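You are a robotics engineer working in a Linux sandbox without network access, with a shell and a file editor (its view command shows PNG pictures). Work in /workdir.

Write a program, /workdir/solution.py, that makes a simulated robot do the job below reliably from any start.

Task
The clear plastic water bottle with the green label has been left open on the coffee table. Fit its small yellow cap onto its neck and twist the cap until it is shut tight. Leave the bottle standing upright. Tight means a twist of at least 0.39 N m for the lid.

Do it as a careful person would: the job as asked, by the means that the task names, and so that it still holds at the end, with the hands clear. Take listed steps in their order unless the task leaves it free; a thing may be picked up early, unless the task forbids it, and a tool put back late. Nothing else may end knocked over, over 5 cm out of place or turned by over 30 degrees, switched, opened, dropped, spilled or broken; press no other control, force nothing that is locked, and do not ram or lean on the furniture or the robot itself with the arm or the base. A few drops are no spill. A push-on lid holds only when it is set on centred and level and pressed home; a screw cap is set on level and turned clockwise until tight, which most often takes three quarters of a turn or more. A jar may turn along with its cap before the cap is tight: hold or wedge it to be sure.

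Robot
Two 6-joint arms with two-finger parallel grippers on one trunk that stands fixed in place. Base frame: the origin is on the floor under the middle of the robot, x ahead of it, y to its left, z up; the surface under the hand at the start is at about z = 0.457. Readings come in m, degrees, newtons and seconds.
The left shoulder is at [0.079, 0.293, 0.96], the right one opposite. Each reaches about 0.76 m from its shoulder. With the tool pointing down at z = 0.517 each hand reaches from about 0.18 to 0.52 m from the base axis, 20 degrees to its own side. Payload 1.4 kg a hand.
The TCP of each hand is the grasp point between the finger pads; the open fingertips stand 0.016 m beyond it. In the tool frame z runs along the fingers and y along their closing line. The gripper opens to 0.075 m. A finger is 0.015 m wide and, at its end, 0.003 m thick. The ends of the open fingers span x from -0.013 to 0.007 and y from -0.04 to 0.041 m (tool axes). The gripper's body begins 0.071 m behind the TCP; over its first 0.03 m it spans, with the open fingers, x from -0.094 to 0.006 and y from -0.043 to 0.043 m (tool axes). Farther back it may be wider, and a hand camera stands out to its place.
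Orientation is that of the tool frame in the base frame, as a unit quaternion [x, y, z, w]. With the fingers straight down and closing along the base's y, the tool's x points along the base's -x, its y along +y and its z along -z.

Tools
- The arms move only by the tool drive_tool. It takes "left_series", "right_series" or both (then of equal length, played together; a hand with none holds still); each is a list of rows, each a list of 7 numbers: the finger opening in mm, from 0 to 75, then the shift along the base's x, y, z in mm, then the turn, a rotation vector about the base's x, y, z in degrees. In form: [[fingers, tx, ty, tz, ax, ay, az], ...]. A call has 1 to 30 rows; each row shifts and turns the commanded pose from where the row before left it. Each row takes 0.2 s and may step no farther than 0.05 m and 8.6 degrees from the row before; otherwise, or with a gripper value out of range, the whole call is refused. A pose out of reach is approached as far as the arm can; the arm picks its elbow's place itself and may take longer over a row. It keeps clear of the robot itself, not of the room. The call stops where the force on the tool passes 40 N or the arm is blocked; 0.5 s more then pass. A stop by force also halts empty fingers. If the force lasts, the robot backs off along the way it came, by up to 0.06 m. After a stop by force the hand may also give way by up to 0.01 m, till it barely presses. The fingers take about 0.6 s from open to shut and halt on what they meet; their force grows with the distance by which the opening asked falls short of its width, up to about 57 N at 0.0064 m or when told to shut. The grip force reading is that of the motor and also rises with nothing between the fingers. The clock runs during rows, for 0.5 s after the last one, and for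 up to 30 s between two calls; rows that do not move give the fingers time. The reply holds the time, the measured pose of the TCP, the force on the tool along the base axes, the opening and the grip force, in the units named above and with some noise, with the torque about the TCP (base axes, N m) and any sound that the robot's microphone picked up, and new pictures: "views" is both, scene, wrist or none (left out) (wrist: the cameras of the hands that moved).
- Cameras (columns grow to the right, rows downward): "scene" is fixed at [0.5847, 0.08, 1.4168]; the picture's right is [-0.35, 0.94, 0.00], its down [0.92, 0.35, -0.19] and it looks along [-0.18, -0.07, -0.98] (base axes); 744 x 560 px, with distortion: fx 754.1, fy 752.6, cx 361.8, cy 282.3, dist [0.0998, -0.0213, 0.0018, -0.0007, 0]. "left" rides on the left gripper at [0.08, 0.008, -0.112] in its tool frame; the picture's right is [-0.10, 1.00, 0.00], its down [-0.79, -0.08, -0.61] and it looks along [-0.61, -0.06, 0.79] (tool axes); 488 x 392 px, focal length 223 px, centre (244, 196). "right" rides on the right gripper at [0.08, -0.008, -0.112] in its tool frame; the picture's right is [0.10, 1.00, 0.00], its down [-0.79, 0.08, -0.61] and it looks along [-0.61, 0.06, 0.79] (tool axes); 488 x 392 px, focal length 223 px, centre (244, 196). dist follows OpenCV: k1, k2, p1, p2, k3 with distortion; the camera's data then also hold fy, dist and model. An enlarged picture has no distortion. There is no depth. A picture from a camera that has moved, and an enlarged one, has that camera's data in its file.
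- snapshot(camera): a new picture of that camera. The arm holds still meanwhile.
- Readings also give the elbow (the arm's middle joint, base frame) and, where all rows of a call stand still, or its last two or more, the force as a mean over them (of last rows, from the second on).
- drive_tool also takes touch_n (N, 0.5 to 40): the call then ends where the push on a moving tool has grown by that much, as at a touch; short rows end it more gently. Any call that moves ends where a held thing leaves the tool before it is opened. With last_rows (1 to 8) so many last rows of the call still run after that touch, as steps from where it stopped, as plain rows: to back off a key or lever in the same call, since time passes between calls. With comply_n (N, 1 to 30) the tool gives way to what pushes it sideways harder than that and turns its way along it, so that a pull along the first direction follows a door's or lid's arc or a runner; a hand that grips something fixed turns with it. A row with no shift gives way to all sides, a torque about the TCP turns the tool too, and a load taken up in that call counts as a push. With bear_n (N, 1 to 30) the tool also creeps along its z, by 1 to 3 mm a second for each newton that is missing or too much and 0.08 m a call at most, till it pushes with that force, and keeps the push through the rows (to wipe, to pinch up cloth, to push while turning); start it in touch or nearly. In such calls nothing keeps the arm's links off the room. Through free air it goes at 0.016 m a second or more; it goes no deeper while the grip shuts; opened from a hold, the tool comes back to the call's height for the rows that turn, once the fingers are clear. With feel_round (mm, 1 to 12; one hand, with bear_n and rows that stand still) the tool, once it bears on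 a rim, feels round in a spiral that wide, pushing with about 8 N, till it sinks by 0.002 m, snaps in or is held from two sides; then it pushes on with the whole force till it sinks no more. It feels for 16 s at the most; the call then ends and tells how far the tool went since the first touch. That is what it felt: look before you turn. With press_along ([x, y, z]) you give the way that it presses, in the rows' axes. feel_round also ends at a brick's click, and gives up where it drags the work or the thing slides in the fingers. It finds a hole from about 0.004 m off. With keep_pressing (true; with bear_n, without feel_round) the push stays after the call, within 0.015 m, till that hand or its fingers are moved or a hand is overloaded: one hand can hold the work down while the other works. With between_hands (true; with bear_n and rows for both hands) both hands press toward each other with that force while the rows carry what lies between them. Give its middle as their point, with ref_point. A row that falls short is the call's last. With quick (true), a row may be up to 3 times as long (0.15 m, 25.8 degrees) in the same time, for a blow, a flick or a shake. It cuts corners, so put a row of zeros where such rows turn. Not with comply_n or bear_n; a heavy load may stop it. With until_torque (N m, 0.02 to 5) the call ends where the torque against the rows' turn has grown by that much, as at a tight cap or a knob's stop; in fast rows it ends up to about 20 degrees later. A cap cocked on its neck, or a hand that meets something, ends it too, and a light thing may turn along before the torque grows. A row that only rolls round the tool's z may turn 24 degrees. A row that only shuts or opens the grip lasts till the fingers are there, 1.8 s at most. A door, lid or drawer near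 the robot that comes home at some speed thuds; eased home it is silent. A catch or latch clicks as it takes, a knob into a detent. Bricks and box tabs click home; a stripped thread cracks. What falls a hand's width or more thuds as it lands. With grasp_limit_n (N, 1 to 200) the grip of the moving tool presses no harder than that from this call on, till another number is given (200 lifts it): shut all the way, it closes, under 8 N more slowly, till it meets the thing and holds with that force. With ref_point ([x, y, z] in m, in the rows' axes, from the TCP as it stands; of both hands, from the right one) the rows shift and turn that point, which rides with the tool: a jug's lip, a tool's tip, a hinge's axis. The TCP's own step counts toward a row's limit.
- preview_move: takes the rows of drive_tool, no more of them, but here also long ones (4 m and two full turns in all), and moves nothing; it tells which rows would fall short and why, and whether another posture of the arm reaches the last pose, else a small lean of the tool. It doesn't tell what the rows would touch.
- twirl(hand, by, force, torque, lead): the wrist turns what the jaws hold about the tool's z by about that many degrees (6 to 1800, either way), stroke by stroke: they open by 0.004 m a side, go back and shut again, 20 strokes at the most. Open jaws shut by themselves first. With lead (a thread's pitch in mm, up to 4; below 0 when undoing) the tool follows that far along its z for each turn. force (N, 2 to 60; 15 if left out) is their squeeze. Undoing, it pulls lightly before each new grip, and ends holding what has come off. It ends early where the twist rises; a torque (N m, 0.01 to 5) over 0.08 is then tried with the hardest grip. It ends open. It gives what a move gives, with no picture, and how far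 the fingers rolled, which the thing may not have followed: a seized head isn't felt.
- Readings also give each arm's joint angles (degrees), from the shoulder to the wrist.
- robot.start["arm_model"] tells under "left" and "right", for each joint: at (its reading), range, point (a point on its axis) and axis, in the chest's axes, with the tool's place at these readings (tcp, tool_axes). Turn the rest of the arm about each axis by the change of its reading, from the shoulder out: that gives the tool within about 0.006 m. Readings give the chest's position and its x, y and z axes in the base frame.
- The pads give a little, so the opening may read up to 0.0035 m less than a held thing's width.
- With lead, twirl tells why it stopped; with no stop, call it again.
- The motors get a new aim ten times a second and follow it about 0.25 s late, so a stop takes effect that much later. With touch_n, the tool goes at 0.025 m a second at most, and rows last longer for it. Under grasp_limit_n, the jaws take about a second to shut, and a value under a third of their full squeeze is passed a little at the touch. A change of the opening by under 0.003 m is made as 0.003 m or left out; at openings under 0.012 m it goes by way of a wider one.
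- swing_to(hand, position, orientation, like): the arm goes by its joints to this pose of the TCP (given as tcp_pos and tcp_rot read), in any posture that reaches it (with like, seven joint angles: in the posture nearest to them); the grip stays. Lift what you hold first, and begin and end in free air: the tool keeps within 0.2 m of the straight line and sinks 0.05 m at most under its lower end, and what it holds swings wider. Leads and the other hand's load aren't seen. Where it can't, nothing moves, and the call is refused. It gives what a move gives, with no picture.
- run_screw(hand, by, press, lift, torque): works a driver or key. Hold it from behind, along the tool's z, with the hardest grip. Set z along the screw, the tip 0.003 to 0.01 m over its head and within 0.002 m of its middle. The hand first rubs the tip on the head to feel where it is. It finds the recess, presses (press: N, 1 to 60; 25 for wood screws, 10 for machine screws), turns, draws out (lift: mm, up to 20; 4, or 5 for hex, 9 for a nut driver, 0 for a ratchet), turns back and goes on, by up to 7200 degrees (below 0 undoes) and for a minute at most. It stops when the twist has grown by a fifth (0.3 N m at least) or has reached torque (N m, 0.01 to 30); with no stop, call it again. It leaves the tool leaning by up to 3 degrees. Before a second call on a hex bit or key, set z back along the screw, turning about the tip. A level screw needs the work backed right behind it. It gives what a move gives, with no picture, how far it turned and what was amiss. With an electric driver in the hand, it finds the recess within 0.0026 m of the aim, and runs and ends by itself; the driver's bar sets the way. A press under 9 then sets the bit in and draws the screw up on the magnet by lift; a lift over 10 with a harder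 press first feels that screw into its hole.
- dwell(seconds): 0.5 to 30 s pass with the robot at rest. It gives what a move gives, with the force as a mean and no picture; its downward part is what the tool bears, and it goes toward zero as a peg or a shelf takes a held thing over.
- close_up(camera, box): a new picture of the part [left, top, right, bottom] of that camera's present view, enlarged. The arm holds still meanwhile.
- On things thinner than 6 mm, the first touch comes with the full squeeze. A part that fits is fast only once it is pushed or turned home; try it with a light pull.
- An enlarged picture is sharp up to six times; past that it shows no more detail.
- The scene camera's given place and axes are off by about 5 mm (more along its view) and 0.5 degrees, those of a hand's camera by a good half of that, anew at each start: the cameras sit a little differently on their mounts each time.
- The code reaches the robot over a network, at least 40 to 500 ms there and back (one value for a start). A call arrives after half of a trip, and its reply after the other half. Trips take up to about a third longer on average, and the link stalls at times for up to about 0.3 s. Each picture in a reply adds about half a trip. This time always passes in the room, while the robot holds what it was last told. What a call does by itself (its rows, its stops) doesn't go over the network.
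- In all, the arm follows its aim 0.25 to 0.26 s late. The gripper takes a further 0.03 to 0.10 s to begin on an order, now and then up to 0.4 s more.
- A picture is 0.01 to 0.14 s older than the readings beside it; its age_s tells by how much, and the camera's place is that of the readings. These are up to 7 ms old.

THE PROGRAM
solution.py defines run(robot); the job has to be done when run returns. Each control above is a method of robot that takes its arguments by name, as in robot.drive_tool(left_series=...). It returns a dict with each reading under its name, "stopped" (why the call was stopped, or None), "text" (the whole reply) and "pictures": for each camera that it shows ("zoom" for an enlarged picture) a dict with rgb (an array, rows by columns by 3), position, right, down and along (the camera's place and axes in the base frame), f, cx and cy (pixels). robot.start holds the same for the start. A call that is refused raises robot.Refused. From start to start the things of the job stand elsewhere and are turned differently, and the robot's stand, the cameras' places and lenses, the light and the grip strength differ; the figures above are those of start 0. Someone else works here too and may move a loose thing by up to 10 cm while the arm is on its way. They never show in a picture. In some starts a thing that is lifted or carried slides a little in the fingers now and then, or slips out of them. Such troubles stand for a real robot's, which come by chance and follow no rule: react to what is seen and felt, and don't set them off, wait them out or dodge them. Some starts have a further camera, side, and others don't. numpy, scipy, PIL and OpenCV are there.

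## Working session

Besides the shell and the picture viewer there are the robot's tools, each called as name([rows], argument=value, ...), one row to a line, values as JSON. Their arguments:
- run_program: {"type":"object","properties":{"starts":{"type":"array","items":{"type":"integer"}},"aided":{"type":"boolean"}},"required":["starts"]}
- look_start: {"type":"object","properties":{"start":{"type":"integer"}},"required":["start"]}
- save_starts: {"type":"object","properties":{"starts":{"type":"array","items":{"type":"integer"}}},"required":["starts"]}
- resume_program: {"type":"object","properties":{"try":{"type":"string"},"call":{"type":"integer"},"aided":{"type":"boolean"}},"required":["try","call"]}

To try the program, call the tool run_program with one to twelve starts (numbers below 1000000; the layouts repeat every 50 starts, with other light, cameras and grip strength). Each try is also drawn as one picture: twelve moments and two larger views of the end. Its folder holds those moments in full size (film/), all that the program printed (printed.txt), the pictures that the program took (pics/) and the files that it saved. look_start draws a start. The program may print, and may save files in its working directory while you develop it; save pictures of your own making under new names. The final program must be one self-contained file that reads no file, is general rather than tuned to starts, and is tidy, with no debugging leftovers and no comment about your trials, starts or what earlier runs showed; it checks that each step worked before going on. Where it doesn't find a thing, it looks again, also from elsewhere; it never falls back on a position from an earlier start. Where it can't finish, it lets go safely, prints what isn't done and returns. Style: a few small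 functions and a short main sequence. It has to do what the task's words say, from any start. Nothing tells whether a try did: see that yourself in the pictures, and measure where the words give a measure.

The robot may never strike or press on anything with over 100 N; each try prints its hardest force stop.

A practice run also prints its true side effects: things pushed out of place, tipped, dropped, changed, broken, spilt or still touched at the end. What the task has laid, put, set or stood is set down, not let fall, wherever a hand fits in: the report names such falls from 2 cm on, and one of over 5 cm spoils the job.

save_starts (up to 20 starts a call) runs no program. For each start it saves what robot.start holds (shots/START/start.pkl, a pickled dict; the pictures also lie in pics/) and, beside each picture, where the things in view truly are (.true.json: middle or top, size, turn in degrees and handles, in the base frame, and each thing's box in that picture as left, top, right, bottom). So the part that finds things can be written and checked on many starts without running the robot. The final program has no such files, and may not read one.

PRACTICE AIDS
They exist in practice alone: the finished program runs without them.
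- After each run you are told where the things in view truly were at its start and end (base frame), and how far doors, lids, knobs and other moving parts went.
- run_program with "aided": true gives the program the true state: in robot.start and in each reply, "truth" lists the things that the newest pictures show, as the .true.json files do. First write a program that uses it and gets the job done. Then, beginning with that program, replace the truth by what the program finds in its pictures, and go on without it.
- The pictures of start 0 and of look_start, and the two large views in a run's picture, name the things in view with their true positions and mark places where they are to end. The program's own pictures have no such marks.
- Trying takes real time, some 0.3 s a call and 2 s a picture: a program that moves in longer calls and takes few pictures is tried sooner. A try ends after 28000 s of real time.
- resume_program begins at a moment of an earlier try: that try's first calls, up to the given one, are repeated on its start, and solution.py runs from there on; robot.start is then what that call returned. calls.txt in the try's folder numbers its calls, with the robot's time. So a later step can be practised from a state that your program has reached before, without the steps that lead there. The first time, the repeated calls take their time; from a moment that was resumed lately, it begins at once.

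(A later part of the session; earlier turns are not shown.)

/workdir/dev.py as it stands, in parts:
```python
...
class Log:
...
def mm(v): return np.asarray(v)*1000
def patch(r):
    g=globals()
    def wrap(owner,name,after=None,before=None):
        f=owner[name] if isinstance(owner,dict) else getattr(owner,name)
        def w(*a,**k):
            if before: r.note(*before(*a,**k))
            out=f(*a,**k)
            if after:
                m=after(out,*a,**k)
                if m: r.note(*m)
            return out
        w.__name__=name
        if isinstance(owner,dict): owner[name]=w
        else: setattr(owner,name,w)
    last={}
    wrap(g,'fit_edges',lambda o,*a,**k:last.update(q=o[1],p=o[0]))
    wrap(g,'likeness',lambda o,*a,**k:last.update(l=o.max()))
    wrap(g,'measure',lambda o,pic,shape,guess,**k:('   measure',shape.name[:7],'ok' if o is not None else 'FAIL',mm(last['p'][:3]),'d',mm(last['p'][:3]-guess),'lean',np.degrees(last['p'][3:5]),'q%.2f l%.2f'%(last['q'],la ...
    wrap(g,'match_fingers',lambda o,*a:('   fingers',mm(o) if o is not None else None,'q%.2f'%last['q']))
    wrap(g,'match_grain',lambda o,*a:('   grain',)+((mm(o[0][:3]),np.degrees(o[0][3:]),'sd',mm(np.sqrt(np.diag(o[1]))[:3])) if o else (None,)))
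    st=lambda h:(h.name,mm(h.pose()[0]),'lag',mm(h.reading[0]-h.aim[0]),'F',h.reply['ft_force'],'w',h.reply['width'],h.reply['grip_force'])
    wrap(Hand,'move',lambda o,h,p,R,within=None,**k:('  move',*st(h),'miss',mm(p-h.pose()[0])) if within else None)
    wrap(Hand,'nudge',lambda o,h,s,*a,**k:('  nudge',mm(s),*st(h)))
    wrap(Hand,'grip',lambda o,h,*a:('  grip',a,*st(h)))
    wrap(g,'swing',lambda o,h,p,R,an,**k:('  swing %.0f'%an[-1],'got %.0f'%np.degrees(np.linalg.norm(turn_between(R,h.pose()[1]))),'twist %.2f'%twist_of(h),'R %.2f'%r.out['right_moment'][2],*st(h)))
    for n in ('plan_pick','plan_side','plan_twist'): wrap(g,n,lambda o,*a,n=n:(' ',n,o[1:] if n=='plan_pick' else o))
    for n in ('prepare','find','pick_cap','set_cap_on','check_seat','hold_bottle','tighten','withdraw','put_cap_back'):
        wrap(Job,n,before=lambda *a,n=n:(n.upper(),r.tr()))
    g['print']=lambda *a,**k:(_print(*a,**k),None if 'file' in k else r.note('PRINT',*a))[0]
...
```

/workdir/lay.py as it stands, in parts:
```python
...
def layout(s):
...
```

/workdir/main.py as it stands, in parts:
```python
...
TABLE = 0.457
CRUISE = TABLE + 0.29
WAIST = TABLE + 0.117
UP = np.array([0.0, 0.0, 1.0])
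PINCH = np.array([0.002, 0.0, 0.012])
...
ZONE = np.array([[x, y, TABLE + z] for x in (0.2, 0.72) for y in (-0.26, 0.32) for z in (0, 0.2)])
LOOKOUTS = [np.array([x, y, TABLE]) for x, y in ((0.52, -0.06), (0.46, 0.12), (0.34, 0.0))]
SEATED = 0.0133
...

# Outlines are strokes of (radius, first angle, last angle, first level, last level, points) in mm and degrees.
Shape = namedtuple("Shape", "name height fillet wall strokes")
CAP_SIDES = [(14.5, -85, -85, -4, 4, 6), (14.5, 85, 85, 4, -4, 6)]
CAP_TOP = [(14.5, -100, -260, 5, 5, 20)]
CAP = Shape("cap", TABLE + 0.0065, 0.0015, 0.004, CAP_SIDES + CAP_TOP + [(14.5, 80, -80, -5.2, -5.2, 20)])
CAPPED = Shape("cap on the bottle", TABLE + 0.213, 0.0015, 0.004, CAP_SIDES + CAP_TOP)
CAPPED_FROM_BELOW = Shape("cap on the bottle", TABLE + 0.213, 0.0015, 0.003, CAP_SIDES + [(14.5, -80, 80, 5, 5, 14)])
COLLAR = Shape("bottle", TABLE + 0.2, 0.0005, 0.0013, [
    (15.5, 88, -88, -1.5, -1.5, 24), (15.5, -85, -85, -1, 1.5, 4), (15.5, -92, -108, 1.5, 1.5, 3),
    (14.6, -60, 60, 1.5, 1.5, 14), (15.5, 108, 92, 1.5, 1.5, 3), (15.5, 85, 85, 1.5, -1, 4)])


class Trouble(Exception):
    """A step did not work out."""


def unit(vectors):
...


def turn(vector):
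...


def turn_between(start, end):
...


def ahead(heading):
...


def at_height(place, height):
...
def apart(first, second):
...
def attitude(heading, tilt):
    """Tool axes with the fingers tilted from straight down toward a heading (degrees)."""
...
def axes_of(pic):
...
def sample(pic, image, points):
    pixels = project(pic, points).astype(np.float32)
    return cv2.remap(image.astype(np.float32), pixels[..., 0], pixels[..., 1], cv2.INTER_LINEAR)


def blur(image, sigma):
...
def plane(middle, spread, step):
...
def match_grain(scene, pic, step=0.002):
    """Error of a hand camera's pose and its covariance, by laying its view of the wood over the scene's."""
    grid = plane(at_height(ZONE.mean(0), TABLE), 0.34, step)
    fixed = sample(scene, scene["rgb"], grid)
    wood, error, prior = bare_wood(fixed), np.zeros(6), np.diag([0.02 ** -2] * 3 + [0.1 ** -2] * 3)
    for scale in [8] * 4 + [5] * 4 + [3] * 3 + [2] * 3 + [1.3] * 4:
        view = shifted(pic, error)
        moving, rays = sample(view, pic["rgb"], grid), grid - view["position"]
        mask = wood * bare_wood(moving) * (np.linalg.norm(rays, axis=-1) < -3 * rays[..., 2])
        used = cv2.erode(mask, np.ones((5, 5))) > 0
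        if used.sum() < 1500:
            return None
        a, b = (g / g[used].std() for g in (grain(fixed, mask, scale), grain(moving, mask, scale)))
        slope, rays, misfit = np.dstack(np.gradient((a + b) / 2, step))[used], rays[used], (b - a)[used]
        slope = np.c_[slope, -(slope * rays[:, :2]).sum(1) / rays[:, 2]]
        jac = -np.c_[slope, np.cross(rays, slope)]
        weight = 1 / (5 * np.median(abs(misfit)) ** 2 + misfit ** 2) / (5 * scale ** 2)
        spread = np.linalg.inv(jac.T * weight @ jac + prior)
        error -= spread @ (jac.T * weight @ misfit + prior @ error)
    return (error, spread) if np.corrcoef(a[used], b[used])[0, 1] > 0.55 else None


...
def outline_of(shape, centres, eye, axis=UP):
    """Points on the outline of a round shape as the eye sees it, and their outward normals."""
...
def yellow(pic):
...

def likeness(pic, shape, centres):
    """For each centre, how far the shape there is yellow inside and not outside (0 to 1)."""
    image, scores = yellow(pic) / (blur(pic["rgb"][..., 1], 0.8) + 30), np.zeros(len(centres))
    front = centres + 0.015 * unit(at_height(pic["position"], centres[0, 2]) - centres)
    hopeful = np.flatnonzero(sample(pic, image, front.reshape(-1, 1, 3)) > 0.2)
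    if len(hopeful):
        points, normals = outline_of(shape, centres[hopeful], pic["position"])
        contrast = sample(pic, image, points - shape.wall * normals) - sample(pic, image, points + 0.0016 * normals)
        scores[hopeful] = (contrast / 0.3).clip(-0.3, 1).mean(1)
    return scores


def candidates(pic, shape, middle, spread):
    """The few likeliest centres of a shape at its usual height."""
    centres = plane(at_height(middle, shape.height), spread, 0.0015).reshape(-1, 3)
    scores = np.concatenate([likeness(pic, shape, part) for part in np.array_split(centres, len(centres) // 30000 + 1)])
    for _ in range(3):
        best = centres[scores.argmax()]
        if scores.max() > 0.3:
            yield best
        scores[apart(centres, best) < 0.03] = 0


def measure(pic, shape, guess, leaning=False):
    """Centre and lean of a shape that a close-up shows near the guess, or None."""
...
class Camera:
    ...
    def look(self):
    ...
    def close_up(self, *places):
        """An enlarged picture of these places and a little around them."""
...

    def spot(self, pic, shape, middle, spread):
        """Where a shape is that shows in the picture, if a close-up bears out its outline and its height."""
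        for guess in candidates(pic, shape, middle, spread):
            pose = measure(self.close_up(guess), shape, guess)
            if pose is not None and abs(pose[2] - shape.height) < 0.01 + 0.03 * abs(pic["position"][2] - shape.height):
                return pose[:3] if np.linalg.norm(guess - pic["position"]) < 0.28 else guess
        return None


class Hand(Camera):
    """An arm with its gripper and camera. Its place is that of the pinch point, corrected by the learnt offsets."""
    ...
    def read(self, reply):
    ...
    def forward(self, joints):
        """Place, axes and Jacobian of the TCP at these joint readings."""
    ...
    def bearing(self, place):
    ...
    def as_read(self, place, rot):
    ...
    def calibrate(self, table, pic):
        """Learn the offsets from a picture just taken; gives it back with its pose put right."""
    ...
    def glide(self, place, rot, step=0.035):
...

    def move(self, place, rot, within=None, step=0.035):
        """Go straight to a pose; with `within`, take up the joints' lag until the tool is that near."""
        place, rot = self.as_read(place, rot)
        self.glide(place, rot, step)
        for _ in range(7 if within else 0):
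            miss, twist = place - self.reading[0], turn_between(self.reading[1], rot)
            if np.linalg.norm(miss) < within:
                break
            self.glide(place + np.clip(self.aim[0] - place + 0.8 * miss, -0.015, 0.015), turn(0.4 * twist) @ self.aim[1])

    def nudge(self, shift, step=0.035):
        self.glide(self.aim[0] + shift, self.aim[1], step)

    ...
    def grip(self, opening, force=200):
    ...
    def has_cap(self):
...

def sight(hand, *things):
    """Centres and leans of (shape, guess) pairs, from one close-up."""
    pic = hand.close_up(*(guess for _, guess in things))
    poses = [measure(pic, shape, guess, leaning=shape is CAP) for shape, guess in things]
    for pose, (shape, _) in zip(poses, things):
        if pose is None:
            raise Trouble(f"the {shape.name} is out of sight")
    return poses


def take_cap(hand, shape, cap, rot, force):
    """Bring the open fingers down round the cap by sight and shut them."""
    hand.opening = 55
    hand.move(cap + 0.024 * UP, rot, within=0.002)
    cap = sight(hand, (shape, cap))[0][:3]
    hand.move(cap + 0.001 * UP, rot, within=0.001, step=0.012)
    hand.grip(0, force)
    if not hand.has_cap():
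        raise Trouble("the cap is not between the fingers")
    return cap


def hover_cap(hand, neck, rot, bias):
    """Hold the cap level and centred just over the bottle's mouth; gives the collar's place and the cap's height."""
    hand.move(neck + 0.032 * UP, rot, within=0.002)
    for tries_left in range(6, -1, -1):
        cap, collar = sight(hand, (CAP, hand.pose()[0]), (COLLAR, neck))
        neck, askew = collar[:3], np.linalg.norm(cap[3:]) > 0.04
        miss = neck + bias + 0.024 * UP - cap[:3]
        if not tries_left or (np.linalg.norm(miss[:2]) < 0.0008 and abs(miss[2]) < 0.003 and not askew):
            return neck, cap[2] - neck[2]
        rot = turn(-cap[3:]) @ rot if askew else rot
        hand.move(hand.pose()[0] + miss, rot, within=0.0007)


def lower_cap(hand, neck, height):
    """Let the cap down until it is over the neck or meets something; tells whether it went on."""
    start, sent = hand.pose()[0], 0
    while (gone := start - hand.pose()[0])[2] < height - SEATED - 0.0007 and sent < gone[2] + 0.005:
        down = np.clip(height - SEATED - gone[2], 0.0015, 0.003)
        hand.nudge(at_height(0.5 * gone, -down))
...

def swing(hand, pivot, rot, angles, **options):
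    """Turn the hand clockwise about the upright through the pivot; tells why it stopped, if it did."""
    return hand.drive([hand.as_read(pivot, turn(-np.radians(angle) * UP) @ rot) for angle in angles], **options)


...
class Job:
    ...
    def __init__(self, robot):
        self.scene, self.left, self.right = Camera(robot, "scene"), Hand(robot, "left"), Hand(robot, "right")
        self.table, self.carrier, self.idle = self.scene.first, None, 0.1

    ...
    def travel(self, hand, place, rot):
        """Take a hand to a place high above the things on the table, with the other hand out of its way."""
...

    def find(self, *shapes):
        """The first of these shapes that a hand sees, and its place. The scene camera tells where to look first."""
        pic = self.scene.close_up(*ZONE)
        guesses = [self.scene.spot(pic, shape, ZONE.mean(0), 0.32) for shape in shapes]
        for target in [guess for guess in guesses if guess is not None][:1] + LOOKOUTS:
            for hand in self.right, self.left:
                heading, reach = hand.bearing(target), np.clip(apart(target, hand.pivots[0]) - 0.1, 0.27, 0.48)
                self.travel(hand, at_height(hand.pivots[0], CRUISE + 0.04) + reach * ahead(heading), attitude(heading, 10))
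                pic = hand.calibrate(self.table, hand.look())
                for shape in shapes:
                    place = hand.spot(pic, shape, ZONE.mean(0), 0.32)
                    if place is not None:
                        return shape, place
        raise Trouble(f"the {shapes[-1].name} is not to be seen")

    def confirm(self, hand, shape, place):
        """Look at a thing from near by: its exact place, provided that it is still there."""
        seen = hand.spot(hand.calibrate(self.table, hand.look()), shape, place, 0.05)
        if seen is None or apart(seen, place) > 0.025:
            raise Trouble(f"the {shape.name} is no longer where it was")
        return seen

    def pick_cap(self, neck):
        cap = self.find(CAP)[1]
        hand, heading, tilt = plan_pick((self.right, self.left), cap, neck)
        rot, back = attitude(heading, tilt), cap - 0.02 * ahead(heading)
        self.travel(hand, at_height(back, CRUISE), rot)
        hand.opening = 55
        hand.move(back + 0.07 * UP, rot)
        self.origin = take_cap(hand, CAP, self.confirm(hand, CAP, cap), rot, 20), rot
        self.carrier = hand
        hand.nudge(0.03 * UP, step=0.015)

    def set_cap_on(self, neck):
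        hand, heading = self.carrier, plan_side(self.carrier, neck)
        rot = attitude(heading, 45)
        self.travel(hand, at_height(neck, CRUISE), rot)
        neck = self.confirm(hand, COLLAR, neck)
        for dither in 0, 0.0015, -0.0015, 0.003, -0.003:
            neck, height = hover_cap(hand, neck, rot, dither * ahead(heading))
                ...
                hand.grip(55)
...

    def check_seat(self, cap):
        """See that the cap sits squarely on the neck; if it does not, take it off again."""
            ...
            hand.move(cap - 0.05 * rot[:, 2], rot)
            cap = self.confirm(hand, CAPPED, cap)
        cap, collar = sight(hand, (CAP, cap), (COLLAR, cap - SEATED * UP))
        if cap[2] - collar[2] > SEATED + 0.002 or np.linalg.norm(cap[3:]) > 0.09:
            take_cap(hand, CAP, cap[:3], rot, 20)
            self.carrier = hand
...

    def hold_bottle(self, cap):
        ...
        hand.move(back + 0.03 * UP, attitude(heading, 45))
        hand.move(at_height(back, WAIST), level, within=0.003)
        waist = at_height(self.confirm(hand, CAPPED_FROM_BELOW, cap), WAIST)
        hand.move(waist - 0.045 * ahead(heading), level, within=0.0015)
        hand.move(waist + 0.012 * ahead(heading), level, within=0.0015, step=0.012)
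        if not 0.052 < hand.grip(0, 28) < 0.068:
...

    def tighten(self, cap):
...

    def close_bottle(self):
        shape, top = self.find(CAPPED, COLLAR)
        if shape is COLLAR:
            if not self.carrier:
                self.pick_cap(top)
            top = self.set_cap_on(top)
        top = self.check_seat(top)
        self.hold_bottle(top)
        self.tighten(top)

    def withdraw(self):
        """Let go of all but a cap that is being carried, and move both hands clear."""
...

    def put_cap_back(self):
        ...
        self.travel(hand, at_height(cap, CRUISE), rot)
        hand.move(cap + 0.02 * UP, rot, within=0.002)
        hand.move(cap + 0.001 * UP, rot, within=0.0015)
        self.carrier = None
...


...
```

View /workdir/m.png

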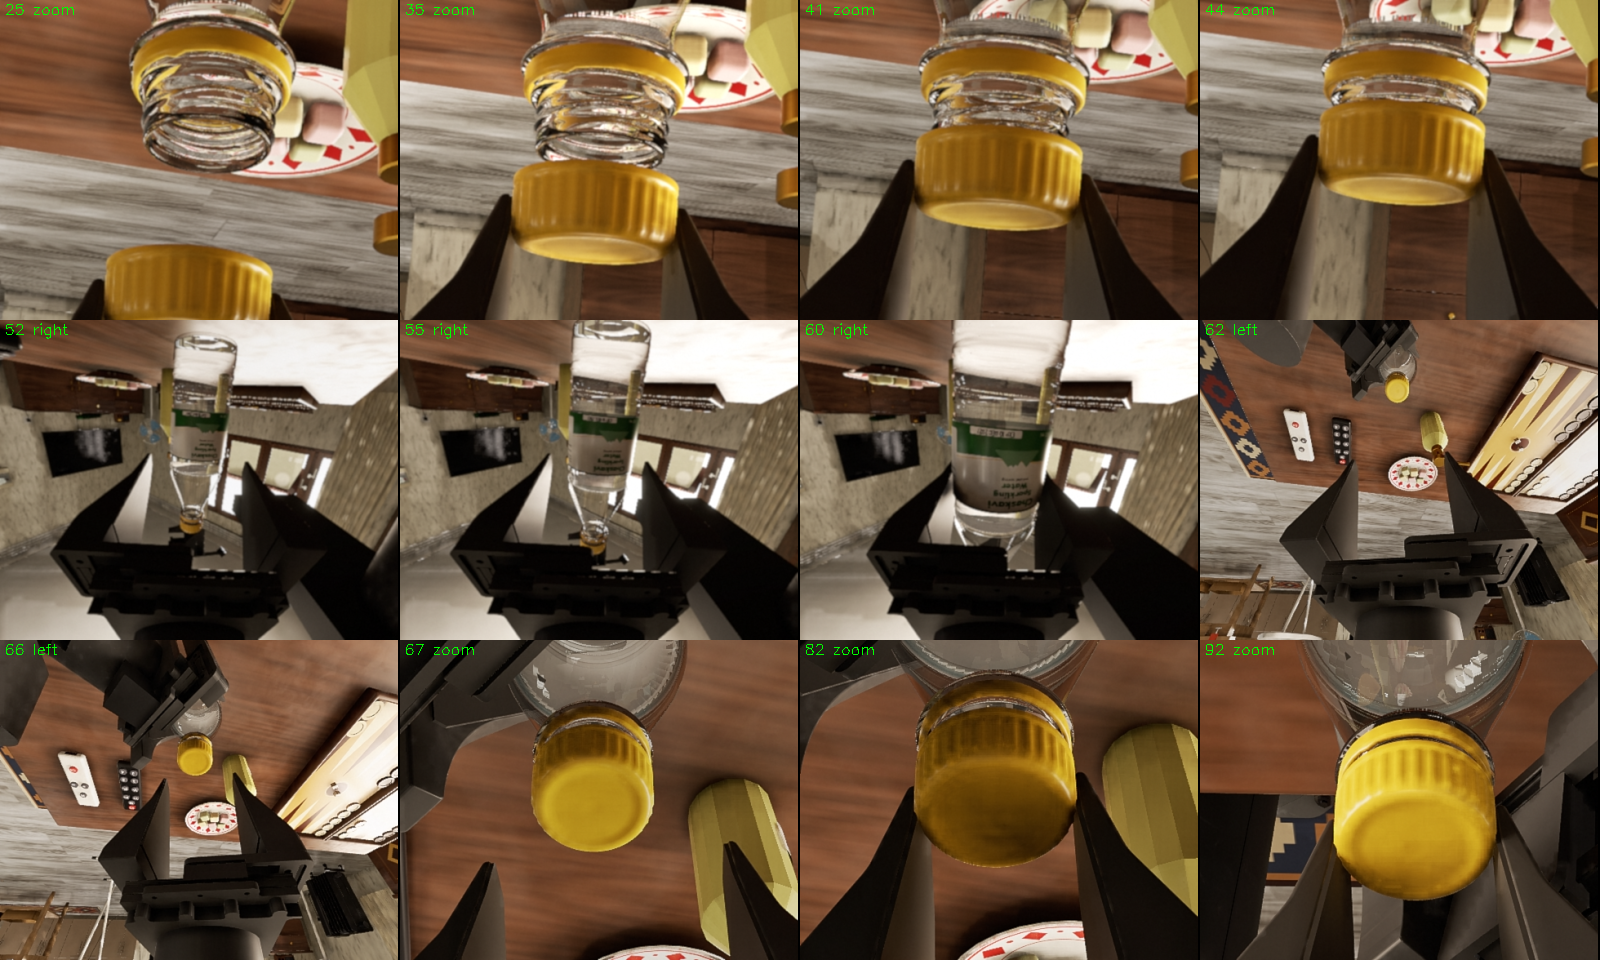

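```bash
cd /workdir && cat > v8.py <<'E'
import pickle,sys,time,re
exec(open('main.py').read())
np.set_printoptions(suppress=True,precision=1,linewidth=200)
SKIRT=Shape("cap", TABLE + 0.0065, 0.0015, 0.004, [(14.5, -85, -85, -4, 3, 6), (14.5, 85, 85, 3, -4, 6), (14.5, 80, -80, -5.2, -5.2, 30)])
def go(run,ids):
    log=pickle.load(open(f'runs/{run}/log.pkl','rb'))
    for i in ids:
        pic=log[i][2]['pictures']['zoom']; p0=log[0][2]; h=Hand.__new__(Hand)
        R0=Rotation.from_quat(p0['right_tcp_rot']).as_matrix(); f=p0['pictures']['right']
        m=R0.T@(f['position']-np.array(p0['right_tcp_pos'])),R0.T@axes_of(f)
        R=axes_of(pic)@m[1].T; P=pic['position']-R@m[0]; g=P+R@PINCH
        t=[t for j in range(i+1) for t in log[j][2].get('truth') or [] if t['name']=='lid'][-1]
        out=[]
        for sh in CAP,SKIRT:
            last={}
            fe=fit_edges
            def w(*a): o=fe(*a); last['o']=o; return o
            globals()['fit_edges']=w; measure(pic,sh,g,True); globals()['fit_edges']=fe
            p,q=last['o']; fw=unit(at_height(R[:,2],0)); lat=np.cross(UP,fw)
            out.append('%s pitch %5.1f roll %5.1f q%.2f'%((p[:3]-g)@np.array([fw,lat,UP]).T*1000,np.degrees(p[3:]@lat),np.degrees(p[3:]@fw),q))
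        print(i,'t',t['tilt'],'tool tilt %.1f'%np.degrees(np.arccos(-R[2,2])),' | '.join(out))
go('008_start22',[30,35,38,41,44])
go('011_start22',[111,118,127,130,161,165,174,183,187,216,221,230,274,277,286])
E
python3 v8.py
```

```text
30 t 0 tool tilt 46.1 [-3.5 -0.8 -0.7] pitch  -1.5 roll   2.3 q0.79 | [-3.  -0.8 -1.5] pitch   2.3 roll   1.6 q0.91
35 t 0 tool tilt 46.3 [-3.6 -0.8 -0.7] pitch  -1.7 roll   2.5 q0.82 | [-3.1 -0.8 -1.5] pitch   2.3 roll   2.0 q0.90
38 t 0 tool tilt 46.3 [-3.4 -0.8 -0.8] pitch  -2.0 roll   2.5 q0.83 | [-3.  -0.8 -1.5] pitch   1.6 roll   2.0 q0.90
41 t 0 tool tilt 46.5 [-3.6 -0.8 -0.7] pitch  -2.1 roll   2.4 q0.81 | [-3.1 -0.8 -1.6] pitch   2.0 roll   1.8 q0.86
44 t 0 tool tilt 46.4 [-3.5 -0.8 -0.8] pitch  -2.3 roll   2.5 q0.79 | [-3.  -0.8 -1.5] pitch   1.8 roll   1.7 q0.86
111 t 1 tool tilt 47.4 [-5.8 -0.9 -1.5] pitch   9.0 roll  -1.1 q0.52 | [-5.9 -0.9  0.2] pitch   0.7 roll  -0.0 q0.89
118 t 10 tool tilt 58.4 [-5.9 -0.8 -2.6] pitch  -2.4 roll  -0.2 q0.59 | [-6.5 -0.9 -1.1] pitch  -9.2 roll   1.2 q0.81
127 t 10 tool tilt 58.2 [-5.9 -0.7 -2.6] pitch  -2.3 roll   0.6 q0.58 | [-6.3 -0.8 -1.2] pitch  -9.1 roll   1.6 q0.82
130 t 10 tool tilt 58.3 [-5.8 -0.8 -2.6] pitch  -2.6 roll  -0.1 q0.46 | [-6.5 -0.9 -1.1] pitch -10.7 roll   1.5 q0.86
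161 t 1 tool tilt 47.7 [-5.7 -0.9 -1.6] pitch   8.5 roll  -0.8 q0.59 | [-6.2 -0.9  0.2] pitch   0.3 roll  -0.1 q0.90
165 t 10 tool tilt 58.2 [-6.  -0.8 -2.6] pitch  -2.2 roll  -0.6 q0.57 | [-6.2 -0.9 -1.3] pitch  -8.6 roll   0.6 q0.82
174 t 10 tool tilt 58.2 [-6.  -0.8 -2.6] pitch  -2.2 roll   0.0 q0.54 | [-6.3 -0.9 -1.3] pitch  -8.7 roll   0.8 q0.83
183 t 10 tool tilt 57.8 [-6.2 -0.7 -2.6] pitch  -1.9 roll   0.8 q0.56 | [-6.4 -0.8 -1.2] pitch  -8.6 roll   1.6 q0.85
187 t 10 tool tilt 58.3 [-5.8 -0.8 -2.6] pitch  -2.6 roll  -0.6 q0.49 | [-6.5 -0.9 -1.1] pitch -10.5 roll   1.1 q0.84
216 t 1 tool tilt 47.5 [-5.5 -0.9 -1.6] pitch   8.9 roll  -0.6 q0.50 | [-6.1 -0.9  0.3] pitch  -0.2 roll  -0.1 q0.90
221 t 11 tool tilt 58.7 [-5.9 -0.9 -2.5] pitch  -2.4 roll  -0.6 q0.49 | [-6.5 -0.9 -1.2] pitch  -9.3 roll   0.7 q0.81
230 t 11 tool tilt 58.7 [-6.  -0.8 -2.7] pitch  -3.0 roll  -1.2 q0.57 | [-6.7 -0.9 -1.1] pitch -10.6 roll   1.1 q0.83
274 t 1 tool tilt 47.6 [-6.  -1.  -1.5] pitch   8.6 roll  -1.4 q0.50 | [-6.4 -0.9  0.3] pitch   0.0 roll   0.0 q0.92
277 t 11 tool tilt 58.6 [-5.7 -0.8 -2.6] pitch  -2.7 roll  -0.4 q0.55 | [-6.4 -0.9 -1.3] pitch  -9.0 roll   1.2 q0.83
286 t 10 tool tilt 58.3 [-6.3 -0.7 -2.6] pitch  -2.5 roll   1.0 q0.58 | [-6.7 -0.8 -1.2] pitch  -9.2 roll   2.1 q0.85
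```

```bash
cd /workdir && cp main.py main_v1.py && python3 - <<'E'
s=open('main.py').read()
a=s.index('# Outlines are strokes'); b=s.index('class Trouble')
s=s[:a]+'''# Outlines are strokes of (radius, first angle, last angle, first level, last level, points) in mm and degrees.
Shape = namedtuple("Shape", "name height fillet wall strokes")
SIDES = [(14.5, -85, -85, -4, 3, 6), (14.5, 85, 85, 3, -4, 6)]
TOP, SKIRT = [(14.5, -100, -260, 5, 5, 20)], [(14.5, 80, -80, -5.2, -5.2, 24)]
CAP = Shape("cap", TABLE + 0.0065, 0.0015, 0.004, SIDES + TOP + SKIRT)
CAP_FROM_ASIDE = CAP._replace(strokes=SIDES + SKIRT)
CAPPED = Shape("cap on the bottle", TABLE + 0.213, 0.0015, 0.002, SIDES + TOP + [(14.5, 70, -70, -13.3, -13.3, 16)])
CAPPED_FROM_BELOW = CAPPED._replace(strokes=SIDES + [(14.5, -80, 80, 5, 5, 14)])
COLLAR = Shape("bottle", TABLE + 0.2, 0.0005, 0.0014, [
    (15.5, 88, -88, -1.5, -1.5, 24), (15.5, -85, -85, -1, 1.5, 4), (15.5, -92, -115, 1.5, 1.5, 4),
    (14.6, -60, 60, 1.5, 1.5, 14), (15.5, 115, 92, 1.5, 1.5, 4), (15.5, 85, 85, 1.5, -1, 4)])


'''+s[b:]
a=s.index('def likeness'); b=s.index('def candidates')
s=s[:a]+'''def likeness(pic, shape, centres):
    """For each centre, how far the shape there is yellow inside and not outside, nor in a ring's hole (0 to 1)."""
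    image, scores = yellow(pic), np.zeros(len(centres))
    purity = image / (blur(pic["rgb"][..., 1], 0.8) + 30)
    front = centres + 0.0145 * unit(at_height(pic["position"], centres[0, 2]) - centres)
    hopeful = np.flatnonzero(sample(pic, purity, front.reshape(-1, 1, 3)) > 0.15)
    for part in np.array_split(hopeful, len(hopeful) // 9000 + 1) if len(hopeful) else ():
        points, normals = outline_of(shape, centres[part], pic["position"])
        inside, outside, hole = (sample(pic, image, points + reach * normals) for reach in (-shape.wall, 0.002, -0.0055))
        contrast = inside - (np.maximum(outside, hole) if shape is COLLAR else outside)
        edged = (2 * contrast / (abs(inside).mean(1, keepdims=True) + 15)).clip(-0.5, 1).mean(1)
        scores[part] = edged * (sample(pic, purity, points - shape.wall * normals).mean(1) / 0.27).clip(0, 1)
    return scores


'''+s[b:]
s=s.replace('''    scores = np.concatenate([likeness(pic, shape, part) for part in np.array_split(centres, len(centres) // 30000 + 1)])
''','''    scores = likeness(pic, shape, centres)
''')
s=s.replace('''    return cv2.remap(image.astype(np.float32), pixels[..., 0], pixels[..., 1], cv2.INTER_LINEAR)''','''    return cv2.remap(image.astype(np.float32), pixels[..., 0], pixels[..., 1], cv2.INTER_LINEAR)''')
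open('main.py','w').write(s)
E
cat > v9.py <<'E'
import pickle,sys,time
exec(open('main.py').read())
from lay import layout
np.set_printoptions(suppress=True,precision=2,linewidth=200)
pics=pickle.load(open('scenes.pkl','rb'))
log=pickle.load(open('runs/011_start22/log.pkl','rb')); l8=pickle.load(open('runs/008_start22/log.pkl','rb'))
pics.append((22,log[5][2]['pictures']['zoom']))
hp=[(22,list(log[i][2]['pictures'].values())[0]) for i in (13,19,35,41,60,66,74,85,107,154)]
cp=[(22,list(l8[i][2]['pictures'].values())[0]) for i in (62,66,68,81,91,110)]
def lk(pic,shape,c): return np.concatenate([likeness(pic,shape,p) for p in np.array_split(c,7)])
for shape,idx,pp,tol in ((COLLAR,0,pics,.025),(COLLAR,0,hp,.05),(CAP,1,pics,.025),(CAP,1,hp[:8],.05),(CAPPED,0,cp,.04)):
  res=[]
  for s,pic in pp:
    t=layout(s)[idx]
    if t is None: continue
    centres = plane(at_height(ZONE.mean(0), shape.height), .32, 0.0015).reshape(-1, 3)
    sc=lk(pic,shape,centres)
    near=apart(centres,np.r_[t,0])<tol; far=apart(centres,np.r_[t,0])>tol+.015
    f=centres[far][sc[far].argmax()]
    res.append('%d:%.2f/%.2f'%(s,sc[near].max(),sc[far].max())+('!(%.2f,%.2f)'%tuple(f[:2]) if sc[far].max()>sc[near].max()-.1 else ''))
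  print(shape.name,' '.join(res))
E
time python3 v9.py
```

```text
bottle 0:0.88/0.18 4:0.90/0.19 5:0.85/0.14 6:0.36/0.21 7:0.84/0.17 8:0.64/0.08 9:0.79/0.09 10:0.87/0.22 11:0.86/0.23 12:0.84/0.08 15:0.82/0.18 16:0.58/0.07 17:0.94/0.24 18:0.77/0.11 20:0.88/0.07 21:0.90/0.22 22:0.87/0.19 25:0.44/0.06 26:0.68/0.17 27:0.81/0.14 3:0.83/0.19 6:0.90/0.27 12:0.88/0.07 13:0.77/0.24 14:0.74/0.15 28:0.79/0.29 22:0.88/0.25
bottle 22:0.37/0.15 22:0.00/0.17!(0.70,0.11) 22:0.22/0.15!(0.23,-0.03) 22:0.84/0.17 22:0.31/0.14 22:0.00/0.19!(0.70,0.11) 22:0.61/0.16 22:0.28/0.21!(0.37,0.28) 22:0.51/0.13 22:0.49/0.17
cap 0:1.00/0.97!(0.43,0.33) 5:1.00/0.61 6:1.00/0.73 8:0.99/0.54 9:1.00/0.68 10:1.00/0.55 11:1.00/0.64 12:1.00/0.54 15:1.00/0.60 16:1.00/0.54 17:1.00/0.99!(0.43,0.29) 18:1.00/0.61 20:1.00/0.59 22:1.00/0.89 25:1.00/0.57 26:1.00/0.99!(0.42,0.29) 27:1.00/0.62 3:1.00/0.99!(0.54,0.33) 6:1.00/0.95!(0.41,0.34) 12:1.00/0.52 13:1.00/0.96!(0.74,0.19) 28:0.54/0.98!(0.51,0.31) 22:1.00/0.90!(0.44,0.35)
cap 22:1.00/0.43 22:1.00/0.58 22:0.98/0.68 22:1.00/0.56 22:1.00/0.42 22:1.00/0.57 22:1.00/0.45 22:1.00/0.45
cap on the bottle 22:0.91/0.50 22:0.87/0.54 22:0.95/0.40 22:0.71/0.39 22:0.94/0.23 22:0.91/0.22
real	1m12.514s
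user	1m6.329s
sys	0m8.519s
```

```bash
cd /workdir && python3 - <<'E'
s=open('main.py').read()
def rep(a,b,n=1):
    global s
    assert s.count(a)>=1,a
    s=s.replace(a,b)
def between(a,b,new):
    global s
    i=s.index(a); j=s.index(b,i); s=s[:i]+new+s[j:]
rep('''    return (error, spread) if np.corrcoef(a[used], b[used])[0, 1] > 0.55 else None''',
'''    sure = np.corrcoef(a[used], b[used])[0, 1] > 0.55 and np.trace(spread[:3, :3]) < 0.003 ** 2
    return (error, spread) if sure else None''')
rep("        if scores.max() > 0.3:","        if scores.max() > 0.2:")
rep("    def spot(self, pic, shape, middle, spread):","    def spot(self, pic, shape, middle=ZONE.mean(0), spread=0.32):")
between('    def move(self, place, rot, within','    def nudge','''    def move(self, place, rot, step=0.035):
        self.glide(*self.as_read(place, rot), step)

    def settle(self, place, rot, within, step=0.035):
        """Go to a pose and take up the joints' lag until the tool is that near; joints that stick are pushed harder."""
        (place, rot), before = self.as_read(place, rot), 0
        for _ in range(9):
            miss = np.r_[place - self.reading[0], turn_between(self.reading[1], rot)]
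            if np.linalg.norm(miss[:3]) < within and np.linalg.norm(miss[3:]) < 0.025:
                return
            jac = self.forward(self.joints)[2]
            need = np.linalg.pinv(jac) @ miss
            push = miss + jac @ (need.clip(-0.005, 0.005) * (abs(need - before) < 0.3 * abs(need)))
            lead, twist, before = self.aim[0] + push[:3] - place, turn_between(rot, turn(push[3:]) @ self.aim[1]), need
            self.glide(place + lead.clip(-0.015, 0.015), turn(twist.clip(-0.05, 0.05)) @ rot, step)

''')
between('def sight(hand','def swing(','''def sight(hand, *things):
    """Centres and leans of (shape, guess) pairs, from one close-up."""
    pic = hand.close_up(*(guess for _, guess in things))
    poses = [measure(pic, shape, guess, leaning=shape is CAP_FROM_ASIDE) for shape, guess in things]
    for pose, (shape, _) in zip(poses, things):
        if pose is None:
            raise Trouble(f"the {shape.name} is out of sight")
    return poses


def take_cap(hand, shape, cap, rot, force):
    """Bring the open fingers down round the cap by sight and shut them."""
    hand.opening = 55
    hand.settle(cap + 0.024 * UP, rot, 0.003)
    cap = sight(hand, (shape, cap))[0][:3]
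    hand.settle(cap + (0.0035 if cap[2] < WAIST else 0.001) * UP, rot, 0.0014, step=0.012)
    hand.grip(0, force)
    if not hand.has_cap():
        raise Trouble("the cap is not between the fingers")
    return cap


def hover_cap(hand, neck, rot, bias):
    """Hold the cap level and centred just over the bottle's mouth; gives the collar's place and the cap's height."""
    hand.settle(neck + 0.038 * UP, rot, 0.003)
    for tries_left in range(8, -1, -1):
        cap, collar = sight(hand, (CAP_FROM_ASIDE, hand.pose()[0]), (COLLAR, neck))
        neck, height, askew = collar[:3], cap[2] - collar[2], np.linalg.norm(cap[3:]) > 0.06
        if not tries_left or (apart(neck + bias, cap[:3]) < 0.0008 and height < 0.026 and not askew):
            return neck, height
        rot = turn(-cap[3:]) @ rot if askew else rot
        hand.settle(hand.pose()[0] + neck + bias + max(height - 0.007, 0.0235) * UP - cap[:3], rot, 0.0007)


def lower_cap(hand, neck, height):
    """Let the cap down until it is over the neck or meets something; tells whether it went on."""
    goal = hand.pose()[0] - (height - SEATED) * UP
    while (miss := goal - hand.pose()[0])[2] < -0.0007 and hand.reading[0][2] - hand.aim[0][2] < 0.011:
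        hand.nudge(at_height(0.5 * miss, np.clip(miss[2], -0.003, -0.0015)))
    cap, collar = sight(hand, (CAP_FROM_ASIDE, hand.pose()[0]), (COLLAR, neck))
    return cap[2] - collar[2] < SEATED + 0.003


''')
rep("self.table, self.carrier, self.idle = self.scene.first, None, 0.1","self.table, self.carrier, self.origin, self.offered = self.scene.first, None, None, False")
between('    def find(self','    def confirm','''    def views(self, targets):
        """Cameras and their pictures: first the scene's, then each hand's from over one target after another."""
        yield self.scene, self.scene.close_up(*ZONE)
        for target in [places[0] for places in targets if places] + LOOKOUTS:
            for hand in self.right, self.left:
                heading, reach = hand.bearing(target), np.clip(apart(target, hand.pivots[0]) - 0.1, 0.27, 0.48)
                self.travel(hand, at_height(hand.pivots[0], CRUISE + 0.04) + reach * ahead(heading), attitude(heading, 10))
                yield hand, hand.calibrate(self.table, hand.look())

    def survey(self):
        """Places of the capped bottle's top, or of the open one's collar and the loose cap; two views must agree."""
        shapes = [CAPPED] * self.offered + [COLLAR] + [CAP] * (not self.carrier)
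        seen, sure = {shape: [] for shape in shapes}, {}
        for camera, pic in self.views(seen.values()):
            for shape in shapes:
                place = None if shape in sure else camera.spot(pic, shape)
                if place is not None:
                    if any(apart(place, earlier) < 0.03 for earlier in seen[shape]):
                        sure[shape] = place
                    seen[shape].append(place)
                if CAPPED in sure or (COLLAR in sure and (self.carrier or CAP in sure)):
                    return sure
        raise Trouble(f"the {'cap' if COLLAR in sure else 'bottle'} is not to be seen")

''')
rep('''    def pick_cap(self, neck):
        cap = self.find(CAP)[1]
''','''    def pick_cap(self, cap, neck):
''')
rep("take_cap(hand, CAP, self.confirm(hand, CAP, cap), rot, 20)","take_cap(hand, CAP_FROM_ASIDE, self.confirm(hand, CAP, cap), rot, 20)")
rep('''        neck = self.confirm(hand, COLLAR, neck)
''','''        neck, self.offered = self.confirm(hand, COLLAR, neck), True
''')
rep("sight(hand, (CAP, cap), (COLLAR, cap - SEATED * UP))","sight(hand, (CAP_FROM_ASIDE, cap), (COLLAR, cap - SEATED * UP))")
rep("take_cap(hand, CAP, cap[:3], rot, 20)","take_cap(hand, CAP_FROM_ASIDE, cap[:3], rot, 20)")
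rep("hand.move(at_height(back, WAIST), level, within=0.003)","hand.settle(at_height(back, WAIST), level, 0.004)")
rep("hand.move(waist - 0.045 * ahead(heading), level, within=0.0015)","hand.settle(waist - 0.045 * ahead(heading), level, 0.002)")
rep("hand.move(waist + 0.012 * ahead(heading), level, within=0.0015, step=0.012)","hand.settle(waist + 0.012 * ahead(heading), level, 0.002, step=0.012)")
rep('''        cap = self.confirm(hand, CAPPED, cap)
        for _''','''        cap, idle = self.confirm(hand, CAPPED, cap), 0.1
        for _''')
rep("self.idle","idle")
between('    def close_bottle','    def withdraw','''    def close_bottle(self):
        places = self.survey()
        if CAPPED not in places:
            if not self.carrier:
                self.pick_cap(places[CAP], places[COLLAR])
            places[CAPPED] = self.set_cap_on(places[COLLAR])
        top = self.check_seat(places[CAPPED])
        self.hold_bottle(top)
        self.tighten(top)

''')
rep('''        hand.move(cap + 0.02 * UP, rot, within=0.002)
        hand.move(cap + 0.001 * UP, rot, within=0.0015)''','''        hand.settle(cap + 0.02 * UP, rot, 0.003)
        hand.settle(cap + 0.004 * UP, rot, 0.0015)''')
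between('SIDES = [','class Trouble','''SIDES = (14.5, -85, -85, -4, 3, 6), (14.5, 85, 85, 3, -4, 6)
TOP, SKIRT = (14.5, -100, -260, 5, 5, 20), (14.5, 80, -80, -5.2, -5.2, 24)
CAP = Shape("cap", TABLE + 0.0065, 0.0015, 0.004, (*SIDES, TOP, SKIRT))
CAP_FROM_ASIDE = CAP._replace(strokes=(*SIDES, SKIRT))
CAPPED = Shape("cap on the bottle", TABLE + 0.213, 0.0015, 0.002, (*SIDES, TOP, (14.5, 70, -70, -13.3, -13.3, 16)))
CAPPED_FROM_BELOW = CAPPED._replace(strokes=(*SIDES, (14.5, -80, 80, 5, 5, 14)))
COLLAR = Shape("bottle", TABLE + 0.2, 0.0005, 0.0014, (
    (15.5, 88, -88, -1.5, -1.5, 24), (15.5, -85, -85, -1, 1.5, 4), (15.5, -92, -115, 1.5, 1.5, 4),
    (14.6, -60, 60, 1.5, 1.5, 14), (15.5, 115, 92, 1.5, 1.5, 4), (15.5, 85, 85, 1.5, -1, 4)))


''')
open('main.py','w').write(s)
d=open('dev.py').read()
d=d.replace("""wrap(Hand,'move',lambda o,h,p,R,within=None,**k:('  move',*st(h),'miss',mm(p-h.pose()[0])) if within else None)""","""wrap(Hand,'settle',lambda o,h,p,R,within=None,**k:('  settle',*st(h),'miss',mm(p-h.pose()[0])))""")
d=d.replace("'prepare','find',","'prepare','survey',")
open('dev.py','w').write(d)
E
grep -n "within" main.py; python3 -c "import ast;ast.parse(open('main.py').read())"; cat main.py dev.py > solution.py
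```

```text
381:    def settle(self, place, rot, within, step=0.035):
386:            if np.linalg.norm(miss[:3]) < within and np.linalg.norm(miss[3:]) < 0.025:
```

run_program(starts=[22], aided=true)

```text
start 22: the program crashed; ended at 7 s after 5 calls; force stops 0; side effects: none; picture: runs/012_start22/film.png
truly, at the start (base frame, m): water bottle middle [0.369, 0.1, 0.563], turned -6.0 degrees; cologne pump middle [0.381, 0.298, 0.621], slid to -0.0 (shut 0.0, open 0.014); lid middle [0.516, -0.049, 0.463], turned -135.0 degrees; lemon cologne bottle middle [0.389, 0.29, 0.526], turned -135.0 degrees
truly, at the end (base frame, m): water bottle middle [0.369, 0.1, 0.563], turned -6.0 degrees; cologne pump middle [0.381, 0.298, 0.621], slid to -0.0 (shut 0.0, open 0.014); lemon cologne bottle middle [0.389, 0.29, 0.526], turned -135.0 degrees; backgammon checker middle [0.153, 0.334, 0.469], turned -135.0 degrees; turkish delight middle [0.498, 0.441, 0.478], turned -135.0 degrees; turkish delight middle [0.519, 0.42, 0.478], turned -119.0 degrees; die middle [0.202, 0.484, 0.471], turned -80.0 degrees; backgammon checker middle [0.128, 0.309, 0.469], turned -135.0 degrees; turkish delight middle [0.54, 0.399, 0.478], turned -103.0 degrees; turkish delight middle [0.52, 0.464, 0.478], turned -127.0 degrees
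truly, parts that move: cologne pump slides from 0 (shut) to 14 (open) mm: -0 at the start, -0 to -0 on the way, -0 at the end
Traceback (most recent call last):
  File "solution.py", line 760, in run
    _run(r); r.snapshot(camera='scene'); r.note('END',r.tr())
    ~~~~^^^
  File "solution.py", line 687, in run
    done = works(job.close_bottle)
  File "solution.py", line 679, in works
    step()
    ~~~~^^
  File "solution.py", line 642, in close_bottle
    places = self.survey()
  File "solution.py", line 733, in w
    out=f(*a,**k)
  File "solution.py", line 559, in survey
    place = None if shape in sure else camera.spot(pic, shape)
                                       ~~~~~~~~~~~^^^^^^^^^^^^
  File "solution.py", line 255, in spot
    for guess in candidates(pic, shape, middle, spread):
                 ~~~~~~~~~~^^^^^^^^^^^^^^^^^^^^^^^^^^^^
  File "solution.py", line 209, in candidates
    scores = likeness(pic, shape, centres)
  File "solution.py", line 733, in w
    out=f(*a,**k)
  File "solution.py", line 196, in likeness
    hopeful = np.flatnonzero(sample(pic, purity, front.reshape(-1, 1, 3)) > 0.15)
                             ~~~~~~^^^^^^^^^^^^^^^^^^^^^^^^^^^^^^^^^^^^^^
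  File "solution.py", line 92, in sample
    return cv2.remap(image.astype(np.float32), pixels[..., 0], pixels[..., 1], cv2.INTER_LINEAR)
           ~~~~~~~~~^^^^^^^^^^^^^^^^^^^^^^^^^^^^^^^^^^^^^^^^^^^^^^^^^^^^^^^^^^^^^^^^^^^^^^^^^^^^
cv2.error: OpenCV(4.12.0) /io/opencv/modules/imgproc/src/imgwarp.cpp:1713: error: (-215:Assertion failed) dst.cols < SHRT_MAX && dst.rows < SHRT_MAX && src.cols < SHRT_MAX && src.rows < SHRT_MAX in function 'remap'
```

```bash
cd /workdir && python3 - <<'E'
s=open('main.py').read()
s=s.replace('''    for part in np.array_split(hopeful, len(hopeful) // 9000 + 1) if len(hopeful) else ():
        points, normals = outline_of(shape, centres[part], pic["position"])''','''    if len(hopeful):
        points, normals = outline_of(shape, centres[hopeful], pic["position"])''').replace("scores[part] =","scores[hopeful] =")
s=s.replace('''    scores = likeness(pic, shape, centres)
    for _''','''    scores = np.concatenate([likeness(pic, shape, part) for part in np.array_split(centres, len(centres) // 30000 + 1)])
    for _''')
open('main.py','w').write(s)
E
cat > v10.py <<'E'
import pickle,time
exec(open('main.py').read())
np.set_printoptions(suppress=True,precision=1,linewidth=200)
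log=pickle.load(open('runs/011_start22/log.pkl','rb')); l8=pickle.load(open('runs/008_start22/log.pkl','rb'))
P=lambda l,i:list(l[i][2]['pictures'].values())[0]
last={}; fe=fit_edges; lk=likeness
def fit_edges(*a): o=fe(*a); last['o']=o; return o
def likeness(*a): o=lk(*a); last['l']=o.max(); return o
t=time.time(); print(list(candidates(P(log,5),COLLAR,ZONE.mean(0),.32)),time.time()-t)
def m(l,i,sh,c):
    pic=P(l,i); g=next(candidates(pic,sh,np.array(c),.04),None)
    if g is None: print(i,sh.name,'none'); return
    o=measure(pic,sh,g); print(i,sh.name,o is not None,last['o'][0][:3]*1000,'q%.2f l%.2f'%(last['o'][1],last['l']))
for i in (79,108,111,118,130,138,151,155): m(log,i,COLLAR,[.369,.1,.657])
for i in (25,35,44): m(l8,i,COLLAR,[.369,.1,.657])
for i in (67,82,92,111): m(l8,i,CAPPED,[.369,.1,.657])
for i in (86,90,94): m(log,i,CAP,[.516,-.05,.657])
m(log,94,CAP_FROM_ASIDE,[.516,-.05,.657])
E
python3 v10.py;  cat main.py dev.py > solution.py
```

```text
[array([0.4, 0.1, 0.7]), array([0.3, 0.3, 0.7])] 1.8558456897735596
79 bottle True [364.9 114.3 661.1] q0.81 l0.72
108 bottle True [365.  114.9 661.9] q0.71 l0.67
111 bottle True [364.5 113.5 662.7] q0.76 l0.65
118 bottle True [366.8 108.8 664. ] q0.84 l0.56
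130 bottle True [366.9 108.8 664.6] q0.83 l0.56
138 bottle True [369.3  99.1 651.6] q0.60 l0.90
151 bottle True [370.9 101.4 644. ] q0.81 l0.98
155 bottle True [365.  115.2 661.9] q0.67 l0.67
25 bottle True [365.7 113.4 662.4] q0.82 l0.70
35 bottle True [366.1 112.5 663.4] q0.67 l0.69
44 bottle True [365.  111.6 663.2] q0.70 l0.60
67 cap on the bottle True [369.6 106.6 662.5] q0.68 l0.88
82 cap on the bottle True [369.7 106.5 663.4] q0.59 l0.73
92 cap on the bottle True [367.2 100.6 660. ] q0.65 l0.84
111 cap on the bottle True [378.1 105.5 656.9] q0.59 l0.64
86 cap True [520.  -32.2 460.6] q0.79 l1.00
90 cap True [517.4 -41.6 466.2] q0.58 l0.87
94 cap True [515.4 -40.8 466.8] q0.57 l0.83
94 cap True [516.  -40.5 466.4] q0.71 l0.88
```

run_program(starts=[22], aided=true)

```text
start 22: the program ran to its end; ended at 431 s after 371 calls; force stops 0; side effects: none; picture: runs/013_start22/film.png
truly, at the start (base frame, m): water bottle middle [0.369, 0.1, 0.563], turned -6.0 degrees; cologne pump middle [0.381, 0.298, 0.621], slid to -0.0 (shut 0.0, open 0.014); lid middle [0.516, -0.049, 0.463], turned -135.0 degrees; lemon cologne bottle middle [0.389, 0.29, 0.526], turned -135.0 degrees
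truly, at the end (base frame, m): water bottle middle [0.369, 0.1, 0.563], turned -6.0 degrees; cologne pump middle [0.381, 0.298, 0.621], slid to -0.0 (shut 0.0, open 0.014); lemon cologne bottle middle [0.389, 0.29, 0.526], turned -135.0 degrees; backgammon checker middle [0.153, 0.334, 0.469], turned -135.0 degrees; turkish delight middle [0.498, 0.441, 0.478], turned -135.0 degrees; turkish delight middle [0.519, 0.42, 0.478], turned -119.0 degrees; die middle [0.202, 0.484, 0.471], turned -80.0 degrees; backgammon checker middle [0.128, 0.309, 0.469], turned -135.0 degrees; turkish delight middle [0.54, 0.399, 0.478], turned -103.0 degrees
truly, parts that move: cologne pump slides from 0 (shut) to 14 (open) mm: -0 at the start, -0 to -0 on the way, -0 at the end; television remote channel four key slides from 0 (shut) to 3 (open) mm: -0 at the start, -0 to -0 on the way, -0 at the end; television remote channel three key slides from 0 (shut) to 3 (open) mm: -0 at the start, -0 to -0 on the way, -0 at the end; air conditioner remote power key slides from 0 (shut) to 3 (open) mm: -0 at the start, -0 to -0 on the way, -0 at the end; television remote channel two key slides from 0 (shut) to 3 (open) mm: -0 at the start, -0 to -0 on the way, -0 at the end; television remote channel one key slides from 0 (shut) to 3 (open) mm: -0 at the start, -0 to -0 on the way, -0 at the end; television remote last channel key slides from 0 (shut) to 3 (open) mm: -0 at the start, -0 to -0 on the way, -0 at the end; air conditioner remote warmer key slides from 0 (shut) to 3 (open) mm: -0 at the start, -0 to -0 on the way, -0 at the end
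close_bottle: the bottle is out of sight
close_bottle: the bottle is out of sight
close_bottle: the bottle is out of sight
close_bottle: the bottle is out of sight
close_bottle: the bottle is out of sight
close_bottle: the bottle is out of sight
Not done: the cap is not tight on the bottle.
```

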